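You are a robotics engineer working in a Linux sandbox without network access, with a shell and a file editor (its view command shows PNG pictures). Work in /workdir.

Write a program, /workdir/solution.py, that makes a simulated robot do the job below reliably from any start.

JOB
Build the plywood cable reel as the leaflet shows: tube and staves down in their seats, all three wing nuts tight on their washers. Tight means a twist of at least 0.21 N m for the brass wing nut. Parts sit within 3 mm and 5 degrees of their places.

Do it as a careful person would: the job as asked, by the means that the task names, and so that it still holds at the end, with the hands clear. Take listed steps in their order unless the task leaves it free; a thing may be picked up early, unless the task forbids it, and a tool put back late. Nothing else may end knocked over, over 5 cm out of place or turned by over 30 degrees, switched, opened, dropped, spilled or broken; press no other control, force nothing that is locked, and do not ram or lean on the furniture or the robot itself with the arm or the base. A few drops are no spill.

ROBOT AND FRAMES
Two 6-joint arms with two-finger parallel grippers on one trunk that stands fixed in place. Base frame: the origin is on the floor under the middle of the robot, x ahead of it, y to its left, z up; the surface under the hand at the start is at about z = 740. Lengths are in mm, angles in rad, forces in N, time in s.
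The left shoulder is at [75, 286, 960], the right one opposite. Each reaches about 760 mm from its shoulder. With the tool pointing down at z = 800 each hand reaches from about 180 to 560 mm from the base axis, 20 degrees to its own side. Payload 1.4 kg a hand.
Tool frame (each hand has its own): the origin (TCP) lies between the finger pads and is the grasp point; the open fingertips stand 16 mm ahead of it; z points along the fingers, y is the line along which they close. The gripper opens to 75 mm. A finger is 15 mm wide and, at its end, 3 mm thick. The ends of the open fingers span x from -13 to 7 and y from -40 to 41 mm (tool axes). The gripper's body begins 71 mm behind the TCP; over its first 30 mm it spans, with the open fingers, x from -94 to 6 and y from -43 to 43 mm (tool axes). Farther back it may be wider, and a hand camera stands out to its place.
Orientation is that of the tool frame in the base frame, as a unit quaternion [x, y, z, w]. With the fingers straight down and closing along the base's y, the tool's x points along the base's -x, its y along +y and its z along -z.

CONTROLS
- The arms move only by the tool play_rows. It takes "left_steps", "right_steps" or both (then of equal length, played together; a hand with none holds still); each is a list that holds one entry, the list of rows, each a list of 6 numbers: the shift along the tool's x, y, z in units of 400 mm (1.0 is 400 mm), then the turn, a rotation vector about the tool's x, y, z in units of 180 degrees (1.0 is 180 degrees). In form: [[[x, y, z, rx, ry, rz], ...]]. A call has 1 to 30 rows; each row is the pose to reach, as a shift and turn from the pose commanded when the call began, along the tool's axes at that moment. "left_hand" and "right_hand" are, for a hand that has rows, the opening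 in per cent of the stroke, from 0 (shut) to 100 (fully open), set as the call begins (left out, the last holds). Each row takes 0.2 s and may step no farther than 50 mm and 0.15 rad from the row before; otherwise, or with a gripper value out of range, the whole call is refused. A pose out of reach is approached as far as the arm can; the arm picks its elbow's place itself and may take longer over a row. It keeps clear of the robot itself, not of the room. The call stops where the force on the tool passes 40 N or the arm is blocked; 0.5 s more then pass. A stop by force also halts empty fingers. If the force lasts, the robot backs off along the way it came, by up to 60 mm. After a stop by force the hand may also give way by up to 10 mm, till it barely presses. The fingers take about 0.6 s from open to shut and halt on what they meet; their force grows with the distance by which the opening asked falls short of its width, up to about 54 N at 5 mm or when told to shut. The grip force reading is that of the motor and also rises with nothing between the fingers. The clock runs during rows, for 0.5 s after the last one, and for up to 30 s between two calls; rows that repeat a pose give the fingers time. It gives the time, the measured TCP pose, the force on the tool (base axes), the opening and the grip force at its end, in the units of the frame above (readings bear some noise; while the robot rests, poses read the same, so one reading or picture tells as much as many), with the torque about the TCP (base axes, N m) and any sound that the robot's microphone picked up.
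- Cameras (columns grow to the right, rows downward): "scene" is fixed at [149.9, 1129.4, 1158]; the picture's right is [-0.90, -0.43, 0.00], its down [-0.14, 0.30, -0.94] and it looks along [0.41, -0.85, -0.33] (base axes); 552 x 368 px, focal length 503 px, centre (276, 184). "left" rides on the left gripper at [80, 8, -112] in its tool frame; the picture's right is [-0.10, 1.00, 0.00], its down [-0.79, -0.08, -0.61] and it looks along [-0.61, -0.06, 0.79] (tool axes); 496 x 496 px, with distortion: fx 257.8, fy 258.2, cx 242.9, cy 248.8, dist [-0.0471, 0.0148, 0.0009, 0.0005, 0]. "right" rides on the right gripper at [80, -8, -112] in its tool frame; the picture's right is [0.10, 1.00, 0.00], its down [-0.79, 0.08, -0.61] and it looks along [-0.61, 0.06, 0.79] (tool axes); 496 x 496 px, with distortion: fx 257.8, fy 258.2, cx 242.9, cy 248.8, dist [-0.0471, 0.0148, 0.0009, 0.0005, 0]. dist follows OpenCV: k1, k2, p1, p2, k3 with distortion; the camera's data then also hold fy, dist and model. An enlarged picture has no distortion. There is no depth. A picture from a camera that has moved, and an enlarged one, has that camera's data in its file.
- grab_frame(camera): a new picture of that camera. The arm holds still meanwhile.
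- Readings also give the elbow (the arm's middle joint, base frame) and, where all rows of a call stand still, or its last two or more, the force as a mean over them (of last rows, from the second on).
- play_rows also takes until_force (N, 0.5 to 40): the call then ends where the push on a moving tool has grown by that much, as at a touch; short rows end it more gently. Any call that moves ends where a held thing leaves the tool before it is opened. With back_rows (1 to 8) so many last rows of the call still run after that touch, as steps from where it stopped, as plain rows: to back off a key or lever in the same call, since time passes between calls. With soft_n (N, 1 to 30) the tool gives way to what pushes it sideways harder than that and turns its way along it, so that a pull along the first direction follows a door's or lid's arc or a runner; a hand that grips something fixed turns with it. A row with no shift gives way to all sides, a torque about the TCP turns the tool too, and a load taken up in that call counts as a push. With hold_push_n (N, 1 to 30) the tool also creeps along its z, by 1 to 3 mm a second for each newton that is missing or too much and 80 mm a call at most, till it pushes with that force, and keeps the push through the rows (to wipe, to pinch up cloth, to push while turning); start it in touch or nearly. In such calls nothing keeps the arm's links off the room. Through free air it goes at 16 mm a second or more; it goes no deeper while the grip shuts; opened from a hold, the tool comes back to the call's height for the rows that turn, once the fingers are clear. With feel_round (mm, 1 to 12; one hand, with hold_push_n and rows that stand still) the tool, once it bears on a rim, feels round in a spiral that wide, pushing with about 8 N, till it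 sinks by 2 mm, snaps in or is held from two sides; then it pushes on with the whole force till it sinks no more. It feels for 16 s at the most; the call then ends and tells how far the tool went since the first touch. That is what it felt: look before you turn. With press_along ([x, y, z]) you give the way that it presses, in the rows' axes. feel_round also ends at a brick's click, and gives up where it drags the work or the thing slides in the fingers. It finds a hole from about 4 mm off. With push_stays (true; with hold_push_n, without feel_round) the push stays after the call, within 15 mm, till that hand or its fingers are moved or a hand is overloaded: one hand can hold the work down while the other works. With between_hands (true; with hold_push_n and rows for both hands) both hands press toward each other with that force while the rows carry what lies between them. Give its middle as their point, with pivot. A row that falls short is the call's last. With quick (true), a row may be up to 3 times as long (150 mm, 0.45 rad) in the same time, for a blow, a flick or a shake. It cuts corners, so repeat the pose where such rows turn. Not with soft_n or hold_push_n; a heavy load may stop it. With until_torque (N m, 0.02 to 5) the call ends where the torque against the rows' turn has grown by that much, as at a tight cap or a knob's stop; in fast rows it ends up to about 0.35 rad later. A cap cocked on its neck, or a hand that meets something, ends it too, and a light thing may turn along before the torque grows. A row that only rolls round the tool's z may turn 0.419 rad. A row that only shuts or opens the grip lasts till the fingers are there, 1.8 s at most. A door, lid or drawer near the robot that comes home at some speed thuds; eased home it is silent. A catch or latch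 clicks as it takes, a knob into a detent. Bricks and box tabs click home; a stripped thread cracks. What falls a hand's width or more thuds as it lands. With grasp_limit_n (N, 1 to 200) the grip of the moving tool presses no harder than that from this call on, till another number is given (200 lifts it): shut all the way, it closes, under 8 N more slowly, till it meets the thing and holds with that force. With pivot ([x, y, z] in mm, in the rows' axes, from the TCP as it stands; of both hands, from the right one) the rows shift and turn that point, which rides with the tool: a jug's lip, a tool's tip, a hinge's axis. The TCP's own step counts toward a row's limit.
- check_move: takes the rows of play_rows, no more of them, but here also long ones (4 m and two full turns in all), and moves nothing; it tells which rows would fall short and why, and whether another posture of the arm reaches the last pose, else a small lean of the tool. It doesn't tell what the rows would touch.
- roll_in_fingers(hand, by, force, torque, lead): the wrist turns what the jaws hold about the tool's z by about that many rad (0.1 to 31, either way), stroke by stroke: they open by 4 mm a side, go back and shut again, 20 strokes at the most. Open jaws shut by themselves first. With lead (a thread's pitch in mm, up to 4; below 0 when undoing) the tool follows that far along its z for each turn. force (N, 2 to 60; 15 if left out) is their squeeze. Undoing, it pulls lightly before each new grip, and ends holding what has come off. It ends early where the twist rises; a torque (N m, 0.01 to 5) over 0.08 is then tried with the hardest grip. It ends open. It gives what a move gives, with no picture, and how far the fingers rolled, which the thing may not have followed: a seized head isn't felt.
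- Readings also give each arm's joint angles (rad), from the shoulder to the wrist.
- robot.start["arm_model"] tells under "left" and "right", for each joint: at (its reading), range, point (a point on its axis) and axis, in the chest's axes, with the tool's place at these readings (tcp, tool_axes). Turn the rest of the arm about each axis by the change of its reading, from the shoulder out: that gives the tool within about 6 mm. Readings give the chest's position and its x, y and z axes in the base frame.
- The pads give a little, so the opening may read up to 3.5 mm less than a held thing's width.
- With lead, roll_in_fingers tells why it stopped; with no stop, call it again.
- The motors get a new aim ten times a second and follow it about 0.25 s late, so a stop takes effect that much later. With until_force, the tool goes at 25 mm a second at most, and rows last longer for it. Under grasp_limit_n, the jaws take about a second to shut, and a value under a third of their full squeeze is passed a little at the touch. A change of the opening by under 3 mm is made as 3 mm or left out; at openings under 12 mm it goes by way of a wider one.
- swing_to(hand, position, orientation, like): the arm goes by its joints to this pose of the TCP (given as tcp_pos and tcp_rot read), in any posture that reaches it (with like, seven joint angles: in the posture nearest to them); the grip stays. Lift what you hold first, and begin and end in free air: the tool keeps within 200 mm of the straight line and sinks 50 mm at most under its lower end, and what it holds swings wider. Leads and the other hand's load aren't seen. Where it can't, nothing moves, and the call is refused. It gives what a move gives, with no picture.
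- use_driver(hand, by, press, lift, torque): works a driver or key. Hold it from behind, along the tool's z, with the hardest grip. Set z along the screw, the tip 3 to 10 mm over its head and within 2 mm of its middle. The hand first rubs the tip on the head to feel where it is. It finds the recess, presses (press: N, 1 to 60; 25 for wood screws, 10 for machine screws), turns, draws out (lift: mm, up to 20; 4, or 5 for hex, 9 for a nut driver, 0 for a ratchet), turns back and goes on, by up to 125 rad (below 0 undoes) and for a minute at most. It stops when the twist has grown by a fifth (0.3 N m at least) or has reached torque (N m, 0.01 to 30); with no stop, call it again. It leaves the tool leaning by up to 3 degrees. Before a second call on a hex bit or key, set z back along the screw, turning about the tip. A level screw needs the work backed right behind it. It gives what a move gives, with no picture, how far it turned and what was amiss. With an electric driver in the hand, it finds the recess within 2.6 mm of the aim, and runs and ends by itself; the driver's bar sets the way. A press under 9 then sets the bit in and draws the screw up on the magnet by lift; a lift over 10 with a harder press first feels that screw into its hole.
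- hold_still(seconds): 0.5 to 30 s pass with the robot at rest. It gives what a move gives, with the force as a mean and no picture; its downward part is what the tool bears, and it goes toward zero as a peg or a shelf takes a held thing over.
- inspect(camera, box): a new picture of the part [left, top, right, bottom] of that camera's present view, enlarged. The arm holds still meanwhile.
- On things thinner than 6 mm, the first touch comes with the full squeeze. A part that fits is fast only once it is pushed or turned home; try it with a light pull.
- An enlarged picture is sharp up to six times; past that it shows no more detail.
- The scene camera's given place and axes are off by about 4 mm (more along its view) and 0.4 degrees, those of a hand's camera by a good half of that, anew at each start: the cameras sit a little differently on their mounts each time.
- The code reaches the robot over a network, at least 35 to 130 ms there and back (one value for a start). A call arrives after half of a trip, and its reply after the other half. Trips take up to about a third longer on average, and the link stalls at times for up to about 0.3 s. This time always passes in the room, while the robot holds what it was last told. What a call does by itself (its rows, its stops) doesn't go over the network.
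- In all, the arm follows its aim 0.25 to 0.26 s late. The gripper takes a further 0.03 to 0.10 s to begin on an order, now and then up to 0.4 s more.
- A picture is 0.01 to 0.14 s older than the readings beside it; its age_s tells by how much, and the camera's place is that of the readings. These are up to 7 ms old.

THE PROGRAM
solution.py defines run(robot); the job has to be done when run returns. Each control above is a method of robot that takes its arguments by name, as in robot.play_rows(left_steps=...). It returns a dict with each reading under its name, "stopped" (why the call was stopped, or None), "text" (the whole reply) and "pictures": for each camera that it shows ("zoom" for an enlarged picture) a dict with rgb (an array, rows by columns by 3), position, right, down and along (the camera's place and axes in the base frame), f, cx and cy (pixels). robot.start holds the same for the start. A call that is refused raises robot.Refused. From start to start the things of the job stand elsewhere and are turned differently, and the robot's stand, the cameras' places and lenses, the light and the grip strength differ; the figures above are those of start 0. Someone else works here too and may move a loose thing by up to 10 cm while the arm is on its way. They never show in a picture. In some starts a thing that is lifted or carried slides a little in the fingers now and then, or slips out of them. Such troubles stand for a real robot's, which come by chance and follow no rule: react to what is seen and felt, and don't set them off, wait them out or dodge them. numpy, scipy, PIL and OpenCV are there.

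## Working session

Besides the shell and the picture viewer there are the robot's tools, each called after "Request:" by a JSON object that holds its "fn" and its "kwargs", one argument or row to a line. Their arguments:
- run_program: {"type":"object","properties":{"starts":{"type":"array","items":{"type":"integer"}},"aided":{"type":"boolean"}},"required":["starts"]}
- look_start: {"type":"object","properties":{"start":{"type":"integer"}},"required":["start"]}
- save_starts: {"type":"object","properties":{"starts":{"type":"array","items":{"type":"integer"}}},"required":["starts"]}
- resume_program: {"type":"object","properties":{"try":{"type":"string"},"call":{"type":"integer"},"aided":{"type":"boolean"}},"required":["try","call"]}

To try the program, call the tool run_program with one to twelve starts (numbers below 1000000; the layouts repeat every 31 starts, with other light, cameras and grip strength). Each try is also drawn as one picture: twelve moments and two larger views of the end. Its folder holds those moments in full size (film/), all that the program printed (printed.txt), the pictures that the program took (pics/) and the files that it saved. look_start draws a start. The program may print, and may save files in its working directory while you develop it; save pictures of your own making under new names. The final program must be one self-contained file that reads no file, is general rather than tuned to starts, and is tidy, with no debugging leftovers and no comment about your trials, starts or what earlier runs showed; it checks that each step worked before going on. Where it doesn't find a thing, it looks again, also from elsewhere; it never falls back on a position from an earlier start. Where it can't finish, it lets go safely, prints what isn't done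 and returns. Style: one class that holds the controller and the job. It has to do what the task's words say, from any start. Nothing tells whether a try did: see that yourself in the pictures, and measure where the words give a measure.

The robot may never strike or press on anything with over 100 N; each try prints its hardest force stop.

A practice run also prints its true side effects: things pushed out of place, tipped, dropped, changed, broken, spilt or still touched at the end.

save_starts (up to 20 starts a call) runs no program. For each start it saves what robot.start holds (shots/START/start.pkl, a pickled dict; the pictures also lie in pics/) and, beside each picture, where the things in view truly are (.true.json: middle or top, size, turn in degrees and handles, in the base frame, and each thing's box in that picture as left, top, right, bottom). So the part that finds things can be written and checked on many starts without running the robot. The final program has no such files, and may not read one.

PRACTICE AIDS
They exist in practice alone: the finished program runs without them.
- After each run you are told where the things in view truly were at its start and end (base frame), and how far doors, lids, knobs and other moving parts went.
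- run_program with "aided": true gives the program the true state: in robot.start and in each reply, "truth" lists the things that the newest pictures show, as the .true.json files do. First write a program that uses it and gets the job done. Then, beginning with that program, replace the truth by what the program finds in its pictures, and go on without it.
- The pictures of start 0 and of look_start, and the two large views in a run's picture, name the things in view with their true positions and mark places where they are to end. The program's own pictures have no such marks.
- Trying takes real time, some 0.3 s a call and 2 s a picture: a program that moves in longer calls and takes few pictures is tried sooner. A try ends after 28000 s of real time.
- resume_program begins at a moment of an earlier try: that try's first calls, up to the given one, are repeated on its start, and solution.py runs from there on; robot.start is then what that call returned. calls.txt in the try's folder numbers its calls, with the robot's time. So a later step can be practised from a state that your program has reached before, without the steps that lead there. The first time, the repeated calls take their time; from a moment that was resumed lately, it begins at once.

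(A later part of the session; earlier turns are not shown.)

```bash
cd /workdir; cat src/i_nuts.py; cat src/f_move.py
```

```text
    # ------------------------------------------------------------ wing nuts

    def swing(self, hand, rod, height, angles, grasp):
        """The joint readings at which the tool holds a nut on a rod, at a height over the rod's tip and at some angles."""
        return self.solve(hand, self.pose(rod) @ shift(z=height) @ turn("z", angles) @ grasp)

    def nut_state(self, name, rod):
        """The height of a nut over a rod's tip, and its angle."""
        pose = invert(self.pose(rod)) @ self.pose(name)
        return pose[2, 3], np.arctan2(pose[1, 0], pose[0, 0])

    def start_thread(self, hand, name, rod, focus):
        """Turns the held nut on the rod's tip with a light push. Gives whether it has sunk onto the thread."""
        grasp, (height, start) = invert(self.nodes[name].pose), self.nut_state(name, rod)
        path = self.swing(hand, rod, height, start - np.linspace(0, PI, 13), grasp)
        for _ in range(2):
            self.play({hand: path}, free=False, press=4, focus=focus)
            self.look(hand, ["hub", name], carry(self.pose(rod), polar(35, HEADINGS)))
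            self.note_step(name, "started", self.nut_state(name, rod)[0])
            if self.nut_state(name, rod)[0] < -3.8:
                return True
            self.play({hand: path[::-1]}, free=False, press=4, focus=focus)
        return False

    def stroke_range(self, hand, rod, grasp):
        """The angles between which the hand can turn a nut on a rod."""
        angles = np.arange(0, 4 * PI, 0.03)
        runs = ndimage.label(joint_slack(self.swing(hand, rod, -8, angles, grasp)) > 0.04)[0]
        angles = angles[runs == np.bincount(runs, minlength=2)[1:].argmax() + 1]
        if len(angles) < 80:
            raise Trouble(f"the hand can't turn a nut on the {rod}")
        return max(angles[0], (angles[0] + angles[-1] - PI) / 2), angles[-1]

    def watch_nut(self, hand, name, turned):
        """Sees where a nut has got to after it was turned by some angle."""
        rod = self.nodes[name].parent
        height, angle = self.nut_state(name, rod)
        pose = shift(z=max(NUT_HOME, height - turned * PITCH / (2 * PI))) @ turn("z", angle - turned)
        self.anchor(name, rod, pose, [0.15, 0.15, 0.4, 0.006, 0.006, 0.25])
        near = [other for other in self.others(name) if self.things[other].kind == "washer"]
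        return self.look(hand, ["top", "hub", *near, name], carry(self.pose(rod), polar(45, HEADINGS)))[name]

    def wrist_twist(self, hand):
        """The torque with which the wrist turns what it holds clockwise, less the wrist's own friction."""
        arm = self.arms[hand]
        lag, friction = (STIFFNESS[5] * (command - arm.q)[5] for command in (arm.command, self.lead(hand, arm.q, 1.0)))
        return (lag + arm.torque[2]) / 2 - friction

    def tighten(self, hand, name, twist_so_far=0.0):
        """Runs a nut down its rod by half turns, then in short steps until the twist is well above what is asked."""
        arm, thing, rod = self.arms[hand], self.things[name], self.nodes[name].parent
        grasp = shift(z=2.5) @ thing.shape.grasps[0].pose
        low, high = self.stroke_range(hand, rod, grasp)
        height, angle = self.nut_state(name, rod)
        tool = invert(self.pose(rod)) @ self.pose(hand) @ invert(grasp)
        now, turned, unseen = high + wrap(np.arctan2(tool[1, 0], tool[0, 0]) - high + PI / 2) - PI / 2, 0.0, 0

        def swing_to(goal, **options):
            angles = np.linspace(now, goal, int(abs(goal - now) / 0.4) + 2)
            self.play({hand: self.swing(hand, rod, height, angles[1:], grasp)}, **options)
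            tool = self.pose(rod) @ shift(z=height) @ turn("z", goal) @ grasp
            arm.way_out, arm.clear = [shift(z=25) @ tool, shift(z=HOVER) @ tool], WING_CLEARANCE
            return goal

        def square(angle):
            return min(high, high + 0.7 - (high + 0.7 - angle) % PI)

        if norm(tool[:3, 3]) > 25:
            now = square(angle)
            tool = self.pose(rod) @ shift(z=height) @ turn("z", now) @ grasp
            self.travel(hand, shift(z=HOVER) @ tool, WING_CLEARANCE)
            self.watch_nut(hand, name, 0.0)
            self.glide(hand, [self.pose(rod) @ shift(z=height + 25) @ turn("z", now) @ grasp])
        for _ in range(26):
            self.set_jaws(hand, WING_CLEARANCE)
            now = swing_to(square(angle - turned), quick=True)
            unseen = 0 if self.watch_nut(hand, name, turned) else unseen + 1
            if unseen > 1:
                thing.seat, thing.lost = None, True
                raise Trouble(f"the {name} is not on its rod")
            height, angle = self.nut_state(name, rod)
            if abs(square(angle) - now) > 0.25:
                now = swing_to(square(angle), quick=True)
            self.set_jaws(hand, 0, NUT_GRIP)
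            start, twists = now, [twist_so_far]
            if height > NUT_HOME + 1.6 * PITCH:
                now = swing_to(low, free=False, quick=True, press=3.0 * (height > -5.5))
            while now > low + 0.01 and twists[-1] < TIGHT:
                now = swing_to(max(low, now - np.clip((TIGHT + 0.06 - twists[-1]) / NUT_STIFFNESS, 0.15, 0.8)), free=False)
                twists.append(self.wrist_twist(hand))
            turned, twist_so_far = start - now, twists[-1]
            self.note_step(name, "stroke", height, angle, turned, twists[1:])
            if twists[-1] >= TIGHT:
                self.release(hand, WING_CLEARANCE)
                self.withdraw(hand)
                self.watch_nut(hand, name, turned)
                if self.nut_state(name, rod)[0] > NUT_HOME + 1.2:
                    raise Trouble(f"the {name} binds above its washer")
                thing.checked = True
                return
        raise Trouble(f"the {name} doesn't come tight")

    # ------------------------------------------------------------ moving

    def solve(self, hand, tools):
        """The joint readings at which the tool truly stands at a pose, or at each of many."""
        true = arm_joints(invert(self.nodes[hand + " base"].pose) @ tools)
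        reachable = np.isfinite(true).all(-1)
        q = true.copy()
        for _ in range(3 if true.size < 3000 else 1):
            q[reachable] += true[reachable] - self.true_joints(hand, q[reachable])
        return q

    def lag_terms(self, hand, q, way):
        """What the command must lead a joint by is made of a bias, friction, friction from weight, and the load's pull."""
        own, carried = weight_torques(q, *self.load(hand))
        return np.stack(np.broadcast_arrays(1.0, way, way * np.abs(own + carried), -carried / STIFFNESS), -1)

    def lead(self, hand, q, way):
        """The command that holds the joints at q, or just turns them the given ways."""
        return q + dot(self.lag_terms(hand, q, way), self.arms[hand].lag)

    def send(self, commands, opening=None, **options):
        """Plays rows of joint commands, for one hand or both."""
        rows = {}
        for hand, joints in commands.items():
            rows[hand], last = [], self.arms[hand].command
            for q in np.clip(joints, LOWEST + 0.004, HIGHEST - 0.004):
                rows[hand] += list(subdivided(last, q, 3 if options.get("quick") else 1))
                last = q
        length = max(map(len, rows.values()))
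        rows = {hand: np.array(joints + joints[-1:] * (length - len(joints))) for hand, joints in rows.items()}
        if opening is not None:
            options.update({hand + "_hand": float(np.clip(opening / 0.75, 0, 100)) for hand in rows})
        for first in range(0, length, 30):
            for hand, joints in rows.items():
                arm, joints = self.arms[hand], joints[first:first + 30]
                steps = untwist(invert(arm_frames(arm.command)[6]) @ arm_frames(joints)[6])
                options[hand + "_steps"] = [(steps / [400, 400, 400, PI, PI, PI]).tolist()]
                arm.command = joints[-1]
            try:
                reply = self.robot.play_rows(**options)
            except self.robot.Refused as refusal:
                for hand in rows:
                    self.resync(hand)
                raise Trouble(f"the move was refused: {refusal}")
            self.read(reply)
            shortfalls = [float(mm) for mm in re.findall(r"short by ([0-9.]+) mm", reply["text"])]
            if reply["stopped"] or "out of reach" in reply["text"]:
                for hand in rows:
                    self.resync(hand)
                if reply["stopped"] or max(shortfalls, default=np.inf) > 10:
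                    raise Trouble("the move was cut short: " + (reply["stopped"] or "out of reach"))

    def play(self, paths, free=True, press=0.0, focus=np.zeros(3), **options):
        """Moves the hands along paths of joint readings, bearing down with a force at a point of the tool.

        In free air the joints' lag is learned from the outcome.
        """
        commands, last_ways = {}, {}
        for hand, path in paths.items():
            ways, way, last = [], np.zeros(6), self.arms[hand].q
            for q in path:
                turning = np.abs(q - last) > PLAY
                way, last = np.where(turning, np.sign(q - last), way), np.where(turning, q, last)
                ways.append(way)
            last_ways[hand], rests = way, 2 if options.get("quick") else 1
            path = np.vstack([path] + rests * [path[-1:]])
            bearing = weight_torques(path, press / 9.81, focus)[1] / STIFFNESS
            commands[hand] = self.lead(hand, path, np.array(ways + rests * ways[-1:])) + bearing
        paths = {hand: np.vstack([self.arms[hand].q, path]) for hand, path in paths.items()}
        self.send(commands, **options)
        for hand, path in paths.items():
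            arm = self.arms[hand]
            for j in range(6):
                far = path[np.abs(path[:, j] - path[-1, j]) > 0.02, j]
                if len(far) and abs(arm.q[j] - far[-1]) > 0.01:
                    arm.way[j] = np.sign(arm.q[j] - far[-1])
                    arm.extra[j] = 0
                    if free and not options.get("quick") and arm.way[j] == last_ways[hand][j]:
                        self.learn_lag(hand, j)

    def read(self, reply):
        for hand, arm in self.arms.items():
            self.note_joints(hand, self.joint_reading(reply, hand))
            arm.opening, arm.torque = reply[hand + "_opening"], reply[hand + "_ft_torque"]

    def note_joints(self, hand, q):
        arm = self.arms[hand]
        moved = np.abs(q - arm.q) > 0.0007
        arm.way = np.clip(arm.way + moved * (q - arm.q) / PLAY, -1, 1)
        if moved.any():
            self.set_joints(hand, q)
        arm.q = q

    def learn_lag(self, hand, j):
        arm = self.arms[hand]
        terms = self.lag_terms(hand, arm.q, arm.way)[j]
        arm.lag_spread[j] += np.diag(np.square([0.001, 0.0003, 0, 0]))
        lever = arm.lag_spread[j] @ terms
        gain = lever / (terms @ lever + 0.004 ** 2)
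        arm.lag[j] += gain * np.clip(arm.command[j] - arm.q[j] - terms @ arm.lag[j], -0.012, 0.012)
        arm.lag_spread[j] -= np.outer(gain, lever)

    def resync(self, hand):
        """At the start and after a stop the robot's own command is unknown; a swing to where the hand stands sets it."""
        arm = self.arms[hand]
        arm.command = arm.q
        for height in (0, 3, 8):
            command = self.lead(hand, arm.q, 0.0)
            tool = shift(z=height) @ arm.base @ arm_frames(np.clip(command, LOWEST + 0.01, HIGHEST - 0.01))[6]
            try:
                reply = self.robot.swing_to(hand=hand, position=tool[:3, 3].tolist(),
                                            orientation=Rotation.from_matrix(tool[:3, :3]).as_quat().tolist())
            except self.robot.Refused:
                continue
            self.read(reply)
            arm.command = arm.q if reply["stopped"] else arm_joints(invert(arm.base) @ tool)
            if not reply["stopped"]:
                return

    def glide(self, hand, waypoints, step=7.0, **options):
        """Moves the tool along straight lines, by about step mm a row."""
        tools, last = [], self.pose(hand)
        for goal in waypoints:
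            move = untwist(invert(last) @ goal)
            count = int(max(norm(move[:3]), 200 * norm(move[3:])) / step) + 1
            tools += list(last @ twist(np.linspace(0, 1, count + 1)[1:, None] * move))
            last = goal
        path = self.solve(hand, np.array(tools))
        if joint_slack(path).min() < -0.02:
            raise Trouble("a pose is out of reach")
        self.play({hand: path}, **options)

    def nudge(self, hand, wanted):
        """Turns sticking joints by a few mrad, with a short pulse beyond their friction, and learns what that takes."""
        arm = self.arms[hand]
        before, way = arm.q, np.sign(wanted)
        side, each = (way > 0).astype(int), np.arange(6)
        pulse = self.lead(hand, before, 1.25 * way) + way * arm.extra[each, side] + wanted / PULSE_GAIN
        self.send({hand: np.array([pulse, self.lead(hand, before + wanted, 0.0)])})
        got = way * (arm.q - before)
        short = (np.abs(wanted) - got) / PULSE_GAIN
        arm.extra[each, side] += np.abs(way) * np.where(got < 0.0005, np.clip(short, 0.003, 0.008), 0.35 * short)
        arm.extra = np.clip(arm.extra, -0.012, 0.025)

    def offsets(self, hand, goal, focus):
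        """The shift and turn (room axes) from a point of the tool to its goal, and how the joints move that point."""
        tool = self.pose(hand)
        A = adjoint(invert(shift(*spot(tool, focus))) @ tool)
        return A @ untwist(invert(tool) @ goal), A @ arm_screws(self.true_joints(hand, self.arms[hand].q))

    def settle(self, hand, goal, allowed, focus=np.zeros(3), tries=7):
        """Brings a point of the tool to its goal within what is allowed in level, height, tilt and yaw.

        Where no height is given, it brings the point to where a turn of the shoulder alone lowers it onto the goal.
        Gives how many corrections that took.
        """
        level, height, tilt, yaw = allowed
        weights, stalls = 1 / np.array([level, level, height or 1, tilt, tilt, yaw]), 1.0
        for count in range(tries):
            error, slope = self.offsets(hand, goal, focus)
            if norm(error[:2]) > 6 or norm(error[3:5]) > tilt + 0.05 or abs(error[5]) > yaw + 0.05:
                self.glide(hand, [goal if height else self.poised(hand, goal)], step=4)
                continue
            if height is None:
                if not 0.3 * POISE < -error[2] < 2 * POISE:
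                    self.lower(hand, -error[2] - POISE - stalls * np.sign(error[2] + POISE), focus)
                    stalls += 2.5
                    continue
                share = slope[:, 1] / slope[2, 1]
                error, slope = error - share * error[2], slope - np.outer(share, slope[2])
            error, slope = weights * error, weights[:, None] * slope
            self.note_settle(hand, count, error)
            if max(norm(error[:2]), abs(error[2]), norm(error[3:5]), abs(error[5])) < 1:
                return count
            steps = np.linalg.pinv(slope * JOINT_SETS[:, None], 1e-6) @ error * JOINT_SETS
            noise = norm(slope.T) * 0.6 * (PULSE_NOISE * JOINT_SETS + 0.2 * np.abs(steps))
            step = steps[np.argmin(norm(steps @ slope.T - error) ** 2 + norm(noise) ** 2 + norm(steps / 0.04) ** 2)]
            if np.abs(step).max() > 0.025:
                self.play({hand: self.arms[hand].q + np.array([step / 2, step])})
            else:
                self.nudge(hand, step * 0.014 / max(0.014, np.abs(step).max()))
        return tries

    def note_settle(self, *what):
        pass

    def poised(self, hand, goal):
        """The pose a little above the goal from which a turn of the shoulder alone lowers the tool onto it."""
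        base = self.nodes[hand + " base"].pose
        true = arm_joints(invert(base) @ goal)
        if joint_slack(true) < -0.2:
            raise Trouble("a pose is out of reach")
        true[1] -= POISE / (norm((goal - base)[:2, 3]) - 20)
        return base @ arm_frames(true)[6]

    def lower(self, hand, depth, focus=np.zeros(3)):
        """Lowers a point of the tool by the shoulder alone, so that friction keeps the other joints where they are."""
        angle = -depth / self.offsets(hand, self.pose(hand), focus)[1][2, 1]
        shares = np.minimum(np.arange(1, abs(depth) / 4 + 2) * 4 / abs(depth), 1)
        shoulder = np.eye(6)[1]
        self.send({hand: self.lead(hand, self.arms[hand].q + shares[:, None] * angle * shoulder, np.sign(angle) * shoulder)})

    def release(self, hand, opening):
        """Frees the jaws while the push is taken out of the arm, so that the hand neither dips nor lifts what it held."""
        arm = self.arms[hand]
        self.send({hand: self.lead(hand, arm.q[None], arm.way / 2)}, opening, grasp_limit_n=FULL_GRIP)

    def set_jaws(self, hand, opening, force=FULL_GRIP):
        self.send({hand: self.arms[hand].command[None]}, opening, grasp_limit_n=force)

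    def paced(self, corners, first=12.0, last=8.0, fastest=42.0):
        """Rows along straight lines in joint space, short near both ends; a radian counts as 330 mm."""
        fine = np.vstack([corners[:1]] + [np.linspace(a, b, 21)[1:] for a, b in zip(corners, corners[1:])])
        tools = arm_frames(fine)[6]
        steps = untwist(invert(tools[:-1]) @ tools[1:])
        along = np.r_[0, np.cumsum(np.maximum(norm(steps[:, :3]), 330 * norm(steps[:, 3:])) + 1e-6)]
        rate = 1 / np.minimum(np.minimum(first + along, last + (along[-1] - along)), fastest)
        time = np.r_[0, np.cumsum(np.diff(along) * (rate[1:] + rate[:-1]) / 2)]
        moments = np.linspace(0, time[-1], int(time[-1] + 0.7) + 2)[1:] if time[-1] > 1 else time[-1:]
        return np.array([np.interp(moments, time, joint) for joint in fine.T]).T

    def move(self, hand, goal, opening=None):
        """Brings the joints through free air to the given readings."""
        if joint_slack(goal) < 0:
            raise Trouble("a pose is out of reach")
        self.play({hand: self.route(hand, goal, max(self.arms[hand].opening, opening or 0))}, opening=opening)

    def park(self, hand):
        """Takes an arm aside, to where it least hides the reel from the scene camera."""
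        goals = arm_joints(np.array([pointing(polar(250, heading, 40), heading, 0.2) for heading in SIDE[hand] * PARK_HEADINGS]))
        balls = self.arm_balls(hand, goals, 40)
        aside = segment_distance(balls[..., :3], self.pose("scene camera")[:3, 3], self.centre("reel") + 70 * UP) - balls[..., 3]
        goal = goals[np.minimum(aside.min(1) // 25, 3).argmax()]
        if np.abs(goal - self.arms[hand].q).max() > 0.1:
            self.move(hand, goal)

    def travel(self, hand, tool, opening=None):
        """Brings the tool through free air to a pose, with the other arm out of the way."""
        self.park(OTHER[hand])
        self.move(hand, self.solve(hand, tool), opening)
```

```bash
cd /workdir; cat src/h_handle.py
```

```text
    # ------------------------------------------------------------ handling

    def touch_down(self, hand, goal, allowed, via=()):
        """Lowers the tool onto a pose at which it, or what it holds, meets a surface."""
        self.glide(hand, [*via, self.poised(hand, goal)])
        self.settle(hand, goal, allowed, tries=5)
        self.lower(hand, (self.pose(hand) - goal)[2, 3] + 7)

    def withdraw(self, hand):
        """Leaves a tight place by the way that led into it."""
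        arm = self.arms[hand]
        way, arm.way_out = arm.way_out, []
        if way and joint_slack(self.solve(hand, np.array(way))).min() > -0.02:
            self.glide(hand, way, free=False)
        elif way:
            self.lower(hand, min(-5, (self.pose(hand) - way[-1])[2, 3]))

    def grasp(self, hand, name, grasp):
        """Shuts the jaws on a thing. Gives False, without touching it, where it turns out to lie otherwise than planned."""
        arm, thing, planned = self.arms[hand], self.things[name], self.lying(name)
        self.travel(hand, self.approach(name, planned, grasp.pose)[0], grasp.opening)
        if self.look(hand, [name])[name] is False:
            thing.lost = True
            raise Trouble(f"the {name} is not where it was")
        change = untwist(invert(planned @ grasp.pose) @ self.lying(name) @ grasp.pose)
        if norm(change[:3]) > 12 or norm(change[3:]) > 0.2:
            return False
        hover, near, goal = self.approach(name, self.lying(name), grasp.pose)
        arm.way_out, arm.clear = [near, hover], grasp.opening
        if thing.kind == "top":
            self.glide(hand, [near])
            self.look(hand, [name])
            near, goal = self.approach(name, self.pose(name), grasp.pose)[1:]
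            self.glide(hand, [goal], step=4)
            self.settle(hand, goal, (1.5, 1.5, 0.04, 0.04), FINGERTIP * UP)
        elif grasp.floor:
            self.touch_down(hand, goal, (1.2, None, 0.02, 0.04), [near])
        else:
            self.glide(hand, [near, goal])
            self.settle(hand, goal, (1.5, 4, 0.03, 0.04), tries=4)
        if thing.kind != "top" and self.look(hand, [name])[name] is False and grasp.width is not None:
            print(f"the {name} can't be made out between the jaws")
        self.set_jaws(hand, grasp.shut, NUT_GRIP if thing.kind == "nut" else FULL_GRIP)
        thing.grasp, thing.hand, thing.taken_at = grasp, hand, self.pose(hand)
        if not self.grips_well(hand, grasp):
            self.set_jaws(hand, grasp.opening)
            raise Trouble(f"the jaws missed the {name}")
        return True

    def holds(self, hand, grasp):
        """Whether anything keeps the jaws from where they were sent."""
        return abs(self.arms[hand].opening - grasp.shut) > (3.0 if grasp.shut else 1.0)

    def grips_well(self, hand, grasp):
        return self.holds(hand, grasp) and (grasp.width is None or abs(self.arms[hand].opening - grasp.width) < 5.5)

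    def pick(self, move, name):
        hand, grasp, thing = move.hand, move.grasp, self.things[name]
        thing.failed.append(move.index)
        if self.grasp(hand, name, grasp):
            self.reparent(name, hand)
            self.arms[hand].held = name
            if grasp.width is None:
                self.nodes[name].pose = invert(grasp.pose)
            self.loosen(name, self.finger_spread(name, 1.5 if thing.kind == "top" else 0.5, 1.2, 0.025, 0.04))
            self.withdraw(hand)
            self.check_hold(hand)
        thing.failed.pop()

    def check_hold(self, hand):
        """Makes sure that the hand still has its thing, and sees how it sits in the fingers."""
        name = self.arms[hand].held
        grasp = self.things[name].grasp
        if not self.holds(hand, grasp):
            raise Trouble(f"the {name} has left the fingers")
        if not self.grips_well(hand, grasp):
            raise Trouble(f"the {name} has shifted in the fingers")
        if grasp.width is not None and self.look(hand, [name])[name] is False:
            self.loosen(name, 6 * self.slack(name))
            if self.look(hand, [name])[name] is False:
                print(f"the {name} doesn't look right in the fingers")

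    def let_go(self, hand, parent=None):
        """Opens the jaws on a thing that is borne by something else now, and withdraws."""
        arm = self.arms[hand]
        name, grasp = arm.held, invert(self.nodes[arm.held].pose)
        self.reparent(name, parent)
        arm.held = None
        arm.way_out = self.approach(name, self.pose(name), grasp)[1::-1]
        self.release(hand, self.things[name].grasp.opening)
        self.withdraw(hand)

    def put(self, move, name):
        """Sets the held thing down on a free spot."""
        hand, thing = move.hand, self.things[name]
        self.travel(hand, self.approach(name, move.place, invert(self.nodes[name].pose))[0])
        self.check_hold(hand)
        hover, near, goal = self.approach(name, move.place, invert(self.nodes[name].pose))
        self.arms[hand].way_out = [near, hover]
        self.touch_down(hand, goal, (3, None, 0.025, 0.06), [near])
        result = shift(*(self.pose(name) - move.place)[:2, 3]) @ move.result
        self.let_go(hand)
        self.anchor(name, None, result, self.room_spread(name, result, 2, 0.7, 0.01, 2 / thing.shape.radius))
        thing.lost = thing.grasp.width is None

    def put_back(self, hand):
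        """Returns the held thing to where it was picked up."""
        arm = self.arms[hand]
        thing = self.things[arm.held]
        hover, near, goal = (shift(z=height) @ thing.taken_at for height in (HOVER, 0.4 * HOVER, 0))
        self.travel(hand, hover)
        arm.way_out = [near, hover]
        self.touch_down(hand, goal, (3, None, 0.05, 0.1), [near])
        self.let_go(hand)
        thing.lost = True

    def search(self, near):
        """Pictures a place from more and more sides, and then the whole table. Yields the pictures and how far they reach."""
        offsets = {hand: near[:2] - self.nodes[hand + " base"].pose[:2, 3] for hand in SIDE if not self.arms[hand].held}
        hands = sorted(offsets, key=lambda hand: norm(offsets[hand]))
        views = [self.shoot(hand) for hand in SIDE if hand not in hands]
        for hand, side in [(hands[0], 0.2), (hands[0], -0.2), (hands[-1], 0.0)]:
            distance, heading = norm(offsets[hand]), np.arctan2(offsets[hand][1], offsets[hand][0]) + side
            radius = np.clip(distance - 110, 240, 440)
            tool = pointing(polar(radius, heading, 25), heading, (radius - 240) / 450, 2 * side)
            self.travel(hand, self.nodes[hand + " base"].pose @ tool, 75)
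            views.append(self.shoot(hand))
            if side <= 0:
                yield views, 140
        for hand in SIDE:
            self.park(hand)
        yield views + self.survey_pictures(), np.inf

    def locate(self, name, hidden=()):
        """Searches for a thing that is not where it was. Some other things may be left out of account."""
        near = self.centre(name)
        self.things[name].lost = True
        for views, reach in self.search(near):
            for other in hidden:
                self.things[other].lost = True
            found = self.find(views, name, self.stances(name, True), near[:2], reach, 0.65 if reach < np.inf else 0.55)
            for other in hidden:
                self.things[other].lost = False
            if found:
                return
        raise Trouble(f"the {name} is nowhere to be seen")

    def locate_reel(self):
        """Searches for the reel by the flange that shows, and keeps all that is mounted on it in place."""
        shape, before, cover = self.shapes["reel"], self.pose("reel"), self.pose(self.cover())
        self.register("flange", cover, np.ones(6))
        try:
            self.locate("flange", [name for name in self.others(None) if self.rides(name, "reel")])
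        finally:
            del self.things["flange"]
        poses = self.pose("flange") @ turn("z", THIRDS) @ invert(cover) @ before
        pose = standing(shape, poses[(poses[:, :2, 0] @ before[:2, 0]).argmax()], shape.rests[0], TABLE)
        self.anchor("reel", None, pose, self.room_spread("reel", pose, 2, 0.5, 0.002, 0.02))
        self.things["reel"].lost = False
        self.stationed = norm((pose - before)[:2, 3]) < 20

    def rides(self, name, carrier):
        return name == carrier or name in self.nodes and self.rides(self.nodes[name].parent, carrier)

    def recover(self):
        """After trouble: notes what has left the fingers, and gets the hands out of tight places."""
        for hand, arm in self.arms.items():
            if arm.held and not self.holds(hand, self.things[arm.held].grasp):
                name, arm.held = arm.held, None
                self.reparent(name, None)
                self.things[name].lost = True
            try:
                if arm.way_out and not arm.held:
                    self.release(hand, arm.clear)
                self.withdraw(hand)
            except Trouble as trouble:
                print(trouble)

    def bring(self, name, to_seat=True):
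        """Brings a part to its seat, or just out of the reel's way, by as many picks and puts as that takes."""
        thing, troubles, balks, aside = self.things[name], 0, 0, False
        for _ in range(30):
            sought = thing.lost
            try:
                if balks > 1 and self.nodes[name].parent in SIDE:
                    balks = 0
                    self.put_back(thing.hand)
                if to_seat and not self.stationed and self.nodes[name].parent not in SIDE:
                    self.station_reel()
                if thing.lost:
                    self.locate(name)
                if thing.checked or aside:
                    return
                if thing.seat is not None:
                    (self.tighten if thing.kind == "nut" else self.check_seat)(thing.hand, name)
                    continue
                move = self.next_move(name, self.seats(name) if to_seat else None)
                if self.nodes[name].parent != move.hand:
                    self.pick(move, name)
                elif move.last and to_seat:
                    self.mount(move, name)
                else:
                    self.put(move, name)
                    aside = move.last
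            except Trouble as trouble:
                print(trouble)
                troubles += 5 if sought and thing.lost else 1
                self.recover()
                if self.nodes[name].parent in SIDE:
                    thing.balks.append(thing.hand)
                    balks += 1
                if troubles > 8:
                    break
        raise Trouble(f"the {name} could not be brought to its place")

    # ------------------------------------------------------------ mounting

    def cover(self):
        """The flange that shows from above."""
        return "reel" if self.things["top"].seat is None else "top"

    def sight(self, hand, name, guide, seat, whole=False, aside=False):
        """Observes the held part together with what it is to go onto; aside, from the scene camera too."""
        shape = self.things[name].shape
        foot = shape.outline[shape.outline[:, 2] < shape.low[2] + 25]
        points = np.vstack([carry(self.pose(name), foot), carry(self.pose(guide) @ seat, foot)])
        if whole:
            points = np.vstack([points, carry(self.pose("reel"), self.shapes["reel"].outline)])
        names = [other for other in self.others(name) if self.nodes[other].parent == "reel"
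                 and (whole or self.things[other].kind in ("rod", "hub", "top"))]
        names = [self.cover()] + [other for other in names if other != self.cover()] + [name]
        seen = self.look(hand, names, points)
        if seen[name] is False:
            self.check_hold(hand)
        if aside and seen[self.cover()] is not False:
            self.look("scene", names, points)
        return seen

    def aim(self, hand, name, guide, seat, miss):
        """Poises the held part over the point where it meets its guide. Gives the point of the tool that it leads with."""
        seating, shape = SEATINGS[self.things[name].kind], self.things[name].shape
        level, tilt, yaw = seating.aim
        for count in range(3):
            self.sight(hand, name, guide, seat, aside=count < 2)
            goal = self.pose(guide) @ seat @ shift(*miss[:2], seating.guide) @ turn("z", miss[2]) @ invert(self.nodes[name].pose)
            focus = spot(self.nodes[name].pose, np.r_[shape.centre[:2], shape.low[2]])
            loose = 1 + 0.25 * count
            if not self.settle(hand, goal, (level * loose, None, tilt * loose, yaw * loose), focus, 5):
                break
        return focus

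    def height_over(self, name, guide, seat):
        shape = self.things[name].shape
        return (spot(self.pose(name), shape.centre) - spot(self.pose(guide) @ seat, shape.centre))[2]

    def mount(self, move, name):
        """Puts the held part into its seat and lets go of it; a nut is started on its thread."""
        hand, thing, arm = move.hand, self.things[name], self.arms[move.hand]
        seating, guide = SEATINGS[thing.kind], "reel"
        if thing.kind in ("washer", "nut"):
            guide = min((f"rod {k}" for k in range(3)), key=lambda rod: norm((self.pose(rod) - move.place)[:2, 3]))
        seat = invert(self.pose(guide)) @ move.place

        def entry():
            return [pose @ invert(self.nodes[name].pose) for pose in self.entry(name, self.pose(guide) @ seat)]

        self.travel(hand, entry()[0])
        self.check_hold(hand)
        if self.sight(hand, name, guide, seat, whole=True)[self.cover()] is False:
            self.locate_reel()
            raise Trouble("the reel was not where it had been")
        arm.way_out = entry()[1::-1]
        meeting = self.pose(guide) @ seat @ shift(z=seating.guide) @ invert(self.nodes[name].pose)
        self.glide(hand, [entry()[1], self.poised(hand, meeting)])
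        for attempt in range(5):
            focus = self.aim(hand, name, guide, seat, self.rng.normal(size=3) * [0.7, 0.7, 0.008] * (attempt > 1))
            self.lower(hand, self.height_over(name, guide, seat) - seating.guide + (6 if thing.kind == "nut" else 11), focus)
            sunk = seating.guide - self.height_over(name, guide, seat)
            if sunk < 4.5 and thing.kind != "nut":
                self.loosen(name, self.finger_spread(name, 0.3, 0.1, 0.01, 0.02))
                self.sight(hand, name, guide, seat, aside=True)
                self.note_step(name, "touched", sunk)
                sunk = seating.guide - self.height_over(name, guide, seat)
            self.note_step(name, "lowered", sunk)
            if sunk > 2.5 if thing.kind != "nut" else sunk > 1 and self.start_thread(hand, name, guide, focus):
                break
            self.lower(hand, -POISE - max(0, sunk), focus)
        else:
            raise Trouble(f"the {name} doesn't go in")
        if thing.kind != "nut":
            self.glide(hand, [entry()[-1]], step=3, free=False, press=3 + 9.81 * thing.shape.mass, focus=focus)
            self.note_step(name, "pressed", self.height_over(name, guide, seat))
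        thing.seat = invert(self.pose("reel")) @ self.pose(guide) @ seat
        if thing.kind == "nut":
            self.reparent(name, guide)
            arm.held = None
        else:
            self.let_go(hand, "reel")

    def check_seat(self, hand, name):
        """Looks whether a part is down in its seat; if not, it counts as loose again."""
        thing = self.things[name]
        self.anchor(name, "reel", thing.seat, self.room_spread(name, thing.seat, 0.8, 1.5, 0.012, 0.012))
        doubt = self.room_spread(name, self.pose(name), 3, 4, 0.05, 0.04)
        frame = "reel" if name == "top" else self.cover()
        seen = False
        for points in (carry(self.pose(frame), self.things[frame].shape.outline), None):
            view = self.shoot(hand, self.surroundings(name) if points is None else points)
            for other in self.others(name):
                if other == frame or self.things[other].kind in ("rod", "hub") and self.nodes[other].parent == "reel":
                    self.observe(view, other, self.slack(other))
            seen = self.observe(view, name, doubt) or seen
        moves = carry(self.nodes[name].pose, thing.shape.outline) - carry(thing.seat, thing.shape.outline)
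        self.note_step(name, "seated", seen, untwist(invert(thing.seat) @ self.nodes[name].pose) * [1, 1, 1, 57, 57, 57], moves[:, 2].max())
        if not seen or moves[:, 2].max() > 2.5 or norm(moves.mean(0)) > 2.8:
            self.reparent(name, None)
            thing.seat, thing.lost = None, not seen
            raise Trouble(f"the {name} is not down in its seat")
        thing.checked = True

    def note_step(self, *what):
        pass
```

```bash
cd /workdir; cat src/g_plan.py
```

```text
    # ------------------------------------------------------------ planning

    def arm_balls(self, hand, true, opening):
        """Balls (x, y, z, radius) in the room that cover the arm, for each of many true joint positions."""
        base = self.nodes[hand + " base"].pose
        frames = [base @ frame for frame in arm_frames(true)]
        gripper = gripper_balls(hand, round(opening))
        places = [carry(frames[6], gripper[:, :3])] + [spot(frames[i], np.array(at))[:, None] for i, at, _ in ARM_BALLS]
        radii = np.r_[gripper[:, 3], [radius for _, _, radius in ARM_BALLS]]
        return np.dstack([np.concatenate(places, 1), np.tile(radii, (len(true), 1))])

    def gaps(self, hand, q, opening, ignore=(), held=None, both_arms=False):
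        """The least gap between the arm and each obstacle (rows), for each of many joint readings (columns)."""
        true = self.true_joints(hand, q)
        tools = self.nodes[hand + " base"].pose @ arm_frames(true)[6]
        balls = self.arm_balls(hand, true, opening)
        places, radii = balls[..., :3], balls[..., 3]
        radii = radii + 0.04 * np.clip(norm(places - spot(tools, FINGERTIP * UP)[:, None]) - 15, 0, 300)
        outer = np.r_[np.ones(balls.shape[1] - len(ARM_BALLS)), [link > 2 for link, _, _ in ARM_BALLS]] > 0
        guarded = (places[..., 2] < GUARD_HEIGHT) & (np.abs(places[..., 1]) < 260)
        guarded[:, -len(ARM_BALLS) - CAMERA_BALLS:-len(ARM_BALLS)] = False
        gaps = [(places[..., 0] - radii - np.where(guarded, GUARD_FRONT, PLATFORM_FRONT))[:, outer].min(1),
                (norm(np.maximum(np.abs(places[..., :2]) - TRUNK_CORNER, 0)) - radii).min(1)]
        if held is not None:
            outline = self.things[held].shape.outline
            points = carry(tools @ self.nodes[held].pose, outline[::len(outline) // 150 + 1])
            places, radii = np.concatenate([places, points], 1), np.c_[radii, np.zeros(points.shape[:2])]
            gaps.append(points[..., 0].min(1) - PLATFORM_FRONT)
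        cells, heights = map_cells(places), places[..., 2] - TABLE
        rest = np.maximum(self.off_rest[cells], heights - REST_HEIGHT * ("top" not in ignore))
        fields = [heights, rest, self.off_back[cells] + 10]
        names = [name for name in self.others(held) if not {name, self.nodes[name].parent} & {hand, *ignore}]
        bounds = np.array([np.r_[self.centre(name), self.things[name].shape.radius] for name in names]).reshape(-1, 4)
        if both_arms:
            other, arm = OTHER[hand], self.arms[OTHER[hand]]
            balls = self.arm_balls(other, self.true_joints(other, arm.q)[None], arm.opening)[0]
            bounds = np.vstack([bounds, balls[-len(ARM_BALLS) - 1:] + [0, 0, 0, 10],
                                np.r_[spot(self.pose(other), np.array([-30, 0, -45])), 92]])
        rough = cdist(bounds[:, :3], places.reshape(-1, 3)).reshape(-1, *radii.shape) - radii
        nearest = rough.min(2) - bounds[:, 3:]
        for i, name in enumerate(names):
            if nearest[i].min() < 45:
                near, field = rough[i] < bounds[i, 3] + 45, np.full(radii.shape, 45.0)
                field[near] = self.things[name].shape.distance(carry(invert(self.pose(name)), places[near])) - radii[near]
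                nearest[i] = field.min(1)
        return np.vstack([gaps, [(field - radii).min(1) for field in fields], nearest])

    def route(self, hand, goal, opening):
        """Rows of joint readings that lead through free air to the goal."""
        arm = self.arms[hand]
        ends = np.array([arm.q, goal])

        def room(q):
            return self.gaps(hand, q, opening, held=arm.held, both_arms=True).min(0)

        def length(a, b):
            return norm((a - b) * JOINT_LEVERS)

        least = np.minimum(0.6 * room(ends), room(ends) - 1.5)

        def lack(q):
            return np.minimum(gap, (least + 0.12 * length(q[:, None], ends)).min(1)) - room(q)

        lifts = np.array([[0, -1, 0, 1, 0, 0], [0, -1, 1, 0, 0, 0], [0, -1, 0.5, 0.5, 0, 0], [0, -0.5, -0.5, 1, 0, 0]])
        detours = (np.array([0.1, 0.22, 0.4, 0.7])[:, None, None] * lifts).reshape(-1, 6)
        rises = arm_joints(shift(z=[40, 80, 130, 180])[:, None] @ arm_frames(ends)[6]).reshape(-1, 6)
        vias = usual = np.vstack([rises, *(np.linspace(*ends, 4)[:, None] + detours)])
        for gap in TRANSIT_GAP * np.array([1, 0.85, 0.7, 0.5, 0.3]):
            vias = np.clip(vias[np.isfinite(vias).all(1)], LOWEST + 0.06, HIGHEST - 0.06)
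            nodes = np.vstack([ends, vias[lack(vias) <= 0]])
            costs, checked = length(nodes[:, None], nodes) + 30, set()
            while True:
                distances, before = dijkstra(costs, indices=0, return_predecessors=True)
                if np.isinf(distances[1]) or len(checked) > 300:
                    break
                chain = [1]
                while chain[0]:
                    chain.insert(0, before[chain[0]])
                legs = [leg for leg in zip(chain, chain[1:]) if leg not in checked]
                if not legs:
                    return self.paced(nodes[chain])
                for a, b in legs:
                    checked.add((a, b))
                    steps = np.linspace(nodes[a], nodes[b], int(length(nodes[a], nodes[b]) / 14) + 4)[1:-1]
                    lacks = lack(steps)
                    if lacks.max() > 0:
                        worst, scaled = steps[lacks.argmax()] * JOINT_LEVERS, nodes * JOINT_LEVERS
                        costs[segment_distance(worst, scaled[:, None], scaled) < 4 + 1.5 * lacks.max()] = np.inf
                        costs[:, [node for node in (a, b) if node > 1]] += 15
                        break
            jolts = twist(self.rng.normal(size=(50, 2, 6)) * [45, 45, 45, 0.15, 0.15, 0.15] * self.rng.random((50, 2, 1)) * 2)
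            vias = np.vstack([usual, usual + self.rng.normal(size=usual.shape) * [0.3, 0.2, 0.2, 0.3, 0.3, 0.3],
                              *arm_joints(shift(z=40) @ arm_frames(ends)[6] @ jolts)])
        raise Trouble(f"no free way for the {hand} arm")

    def lying(self, name):
        """The pose by which a loose thing is grasped; a nut counts as lying squarely on what bears it."""
        pose, shape = self.pose(name), self.things[name].shape
        if kind_of(name) != "nut":
            return pose
        return standing(shape, pose, nearest_rest(shape, pose), self.floor_under(name, self.centre(name)))

    def approach(self, name, pose, grasp):
        """Poses of the tool on the way to a grasp of the thing at a pose."""
        tool = pose @ grasp
        back = pose[..., :3, 2] if self.things[name].kind == "top" else unit(UP - tool[..., :3, 2])
        return [shift(*(back * distance).T) @ tool for distance in (HOVER, 0.4 * HOVER, 0)]

    def entry(self, name, seat):
        """The poses through which a part goes into its seat."""
        steps = SEATINGS[self.things[name].kind].entry
        return [seat @ shift(out, 0, up) for out, up in steps]

    def path_cost(self, hand, tools, opening, ignore=()):
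        """What it costs to pass through each of many series of tool poses: near obstacles or near the joints' ends."""
        q = self.solve(hand, tools)
        slack = joint_slack(q).min(1)
        costs, fine = np.full(len(tools), np.inf), slack > 0.035
        if fine.any():
            gaps = self.gaps(hand, q[fine].reshape(-1, 6), opening, ignore).reshape(-1, fine.sum(), tools.shape[1]).min(2)
            crowding = 3 * (np.clip(1 - gaps / 10, 0, 2) ** 2).sum(0)
            costs[fine] = np.where(gaps.min(0) > -1.2, crowding + strain(q[fine]).max(1), np.inf)
        return costs

    def room_at(self, places, name):
        """How far level places are from the table's edges, the rest, the way kept for the reel and other things."""
        cells = map_cells(places)
        rooms = [self.inland[cells], self.off_rest[cells]]
        for other in self.others(name):
            if self.nodes[other].parent is None:
                outline = carry(self.pose(other), self.things[other].shape.outline)[:, :2]
                planes = ConvexHull(outline).equations
                rooms.append((places[..., :2] @ planes[:, :2].T + planes[:, 2]).max(-1))
        if self.kept is not None:
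            rooms.append(segment_distance(places[..., :2], *self.kept) - SWEEP)
        return np.min(rooms, 0)

    def spots(self, name):
        """Where a thing may be set down: the poses as released, the poses it then comes to, and their costs."""
        thing = self.things[name]
        shape, yaws = thing.shape, turn("z", HEADINGS[::2] + self.rng.uniform(0, PI / 6))
        rests = shape.rests[:1]
        if thing.kind == "nut" and nearest_rest(shape, self.pose(name)) is not rests[0]:
            rests = rests + [nearest_rest(shape, self.pose(name))]
        attitudes = np.vstack([yaws @ rest for rest in rests])
        places = np.c_[self.rng.uniform((250, -480), (580, 520), (900, 2)), np.full(900, TABLE)]
        room = self.room_at(places, name) - norm(carry(rests[0], shape.outline)[:, :2]).max()
        if shape.radius < 30:
            station = self.centre("reel")[:2] if self.kept is None else self.kept[1]
            room = np.minimum(room, norm(places[:, :2] - station) - 200)
        fees = 3 * np.clip(1 - room / 70, 0, 1) + norm(places - self.centre(name)) / 300
        chosen = []
        for i in np.argsort(fees):
            if room[i] > 14 and len(chosen) < 45 and all(norm(places[i] - places[j]) > 45 for j in chosen):
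                chosen.append(i)
        gets = (shift(*places[chosen].T)[:, None] @ attitudes).reshape(-1, 4, 4)
        puts, fees = shift(z={"washer": RIB, "nut": 4}.get(thing.kind, 0)) @ gets, np.repeat(fees[chosen], len(attitudes))
        if thing.kind == "nut" and self.things["top"].seat is not None:
            places = polar(100.0, (THIRDS[:, None] + [0.6, 1.05, 1.5]).ravel())
            upright = self.pose("top") @ (shift(*places.T)[:, None] @ turn("z", HEADINGS)).reshape(-1, 4, 4)
            for tilt in (0.0, 0.2, 0.32, 0.45):
                tilted = upright @ shift(7) @ turn("y", tilt) @ shift(-7)
                puts, gets = np.vstack([puts, tilted]), np.vstack([gets, upright])
                fees = np.r_[fees, np.full(len(upright), 8 * tilt)]
        return puts, gets, fees

    def plan(self, name, seats):
        """The first move of the cheapest chain of picks and puts that brings a thing to one of the seats.

        Without seats, any free spot will do. Gives the hand, the grasp, the pose to bring it to, and whether that ends it.
        """
        thing, holder = self.things[name], self.nodes[name].parent
        grasps, hands = list(thing.shape.grasps), list(SIDE)
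        if holder in SIDE:
            pose = shift(*thing.grasp.floor * 2 * thing.grasp.up) @ invert(self.nodes[name].pose)
            grasps.append(SimpleNamespace(**{**vars(thing.grasp), "pose": pose}))
        puts, gets, fees = self.spots(name)
        staging = 0 if seats is None else len(puts)
        if seats is None:
            reach = np.min([norm((puts - self.nodes[hand + " base"].pose)[:, :2, 3]) for hand in SIDE], 0)
            fees = fees + np.maximum(reach - 440, 0) / 20
        else:
            puts, fees = np.vstack([puts, seats]), np.r_[fees, np.zeros(len(seats))]
        gets = np.vstack([self.lying(name)[None], gets[:staging]])
        poses, ups, floors, finals, costs = (np.array([getattr(grasp, key) for grasp in grasps])
                                             for key in ("pose", "up", "floor", "final", "cost"))
        rough = np.array([grasp.width is None for grasp in grasps])
        get_costs, put_costs = (np.array([self.reach_cost(hand, nodes[:, None] @ poses) for hand in hands])
                                for nodes in (gets, puts))
        if thing.kind == "nut" and seats is not None:
            put_costs[:, staging:] += [self.reach_cost(hand, self.stroke(seats)[-1][:, None] @ poses) for hand in hands]
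        get_costs[:, floors & (gets[:, 2, :3] @ ups.T < 0.97)] = np.inf
        put_costs[:, rough & (puts[:, 2, :3] @ ups.T < 0.99)] = np.inf
        if seats is not None:
            put_costs[:, staging:, ~finals] = np.inf
        balks = np.array([8.0 * thing.balks.count(hand) for hand in hands])[:, None, None] * (np.arange(len(puts)) >= staging)[:, None]
        np.add.at(costs, thing.failed, 4.0)
        get_checked, put_checked = np.zeros(get_costs.shape, bool), np.zeros(put_costs.shape, bool)
        if holder in SIDE:
            get_costs[:, 0], get_costs[..., -1], get_checked[:, 0] = np.inf, np.inf, True
            get_costs[hands.index(holder), 0, -1] = 0

        openings = np.array([grasp.opening for grasp in grasps])

        def check(table, checked, totals, places, first_seat):
            """Puts the full cost in the place of the quick guess, for the moves that lie on the cheapest chains."""
            totals = np.where(checked, np.inf, totals).ravel()
            picks = np.argpartition(totals, 50)[:50]
            h, node, g = np.unravel_index(picks[np.isfinite(totals[picks])], table.shape)
            sorts = np.c_[h, openings[g], node >= first_seat]
            for side, opening, seated in np.unique(sorts, axis=0):
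                batch = (sorts == [side, opening, seated]).all(1)
                table[h[batch], node[batch], g[batch]] = self.move_cost(
                    hands[int(side)], name, places[node[batch]], poses[g[batch]], opening, seated)
            checked[h, node, g] = True

        for _ in range(250):
            values = fees + np.where(np.arange(len(puts)) < staging, np.inf, 0.0)
            reached = np.r_[0, np.full(staging, np.inf)]
            for _ in range(4):
                onward = put_costs + balks + values[:, None]
                totals = get_costs + costs + onward.min(1)[:, None]
                values[:staging] = fees[:staging] + totals[:, 1:].min((0, 2)) + REGRASP_COST
                holding = ((reached[:, None] + get_costs).min(1) + costs)[:, None]
                reached[1:] = fees[:staging] + (holding + put_costs[:, :staging]).min((0, 2)) + REGRASP_COST
            if np.isinf(totals[:, 0].min()):
                break
            chain, node = [], 0
            while not chain or chain[-1][3] < staging and len(chain) < 5:
                h, g = np.unravel_index(totals[:, node].argmin(), totals[:, node].shape)
                chain.append((h, g, node, onward[h, :, g].argmin()))
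                node = chain[-1][3] + 1
            if all(get_checked[h, node, g] and put_checked[h, target, g] for h, g, node, target in chain):
                h, g, _, target = chain[0]
                self.chain = [(hands[h], g, round(totals[h, node, g], 1), puts[target][:3, 3].round()) for h, g, node, target in chain]
                return SimpleNamespace(hand=hands[h], grasp=grasps[g], index=g, place=puts[target], last=target >= staging,
                                       result=gets[target + 1] if target < staging else puts[target], cost=totals[h, 0, g])
            check(get_costs, get_checked, reached[:, None] + totals, gets, np.inf)
            check(put_costs, put_checked, holding + onward, puts, np.inf if seats is None else staging)
        return None

    def next_move(self, name, seats):
        """Plans a thing's next move. Both ends of a tube or stave are alike, so one that lies may be taken by either."""
        thing, node = self.things[name], self.nodes[name]
        moves = [(self.plan(name, seats), node.pose)]
        if thing.kind in ("tube", "stave") and node.parent is None and abs(node.pose[2, 2]) < 0.7:
            node.pose = node.pose @ shift(z=thing.shape.high[2]) @ turn("x", PI)
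            moves.append((self.plan(name, seats), node.pose))
        move, pose = min(moves, key=lambda pair: pair[0].cost if pair[0] else np.inf)
        if len(moves) > 1:
            self.anchor(name, None, pose, self.room_spread(name, pose, 2, 1.5, 0.03, 0.03))
        if move is None:
            thing.lost = node.parent not in SIDE
            raise Trouble(f"no way to move the {name}")
        return move

    def reach_cost(self, hand, tools):
        """A quick guess of what it costs to hold the tool at each of many poses."""
        true = arm_joints(invert(self.nodes[hand + " base"].pose) @ tools)
        q = true - self.arms[hand].errors[0]
        return np.where(joint_slack(q) > 0.02, strain(q), np.inf)

    def move_cost(self, hand, name, pose, grasps, opening, seated):
        """What it costs to come to a thing at a pose, or to its seat, with each of some grasps and to leave it again."""
        entry = self.entry(name, pose) if seated else [pose]
        tools = np.stack([step @ grasps for step in entry[:-1]] + self.approach(name, entry[-1], grasps), 1)
        costs = self.path_cost(hand, tools, opening, [name]) + self.own_cost(name, grasps, opening)
        if seated:
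            costs += (np.maximum(norm((pose - self.nodes[hand + " base"].pose)[:, :2, 3]) - 480, 0) / 40) ** 2
        if seated and self.things[name].kind in ("tube", "stave"):
            costs += 40 * np.maximum(np.arccos(-tools[:, -1, 2, 2].clip(-1, 1)) - 0.5, 0) ** 2
        if self.things[name].kind == "washer":
            costs += self.path_cost(hand, tools[:, -1:], 22, [name])
        if seated and self.things[name].kind == "nut":
            costs += self.path_cost(hand, np.stack([step @ grasps for step in self.stroke(pose)], 1), opening, [name])
        return costs

    def own_cost(self, name, grasps, opening):
        """Infinite where the open gripper would touch the thing that it is to grasp."""
        balls = gripper_balls("left", round(opening))
        gaps = self.things[name].shape.distance(carry(grasps, balls[:, :3])) - balls[:, 3]
        return np.where(gaps.min(1) > -1.2, 0.0, np.inf)

    def stroke(self, seat):
        """The poses of a nut during its first half turn onto the thread."""
        return [seat @ shift(z=8) @ turn("z", -angle) for angle in np.linspace(0, PI, 6)]
```

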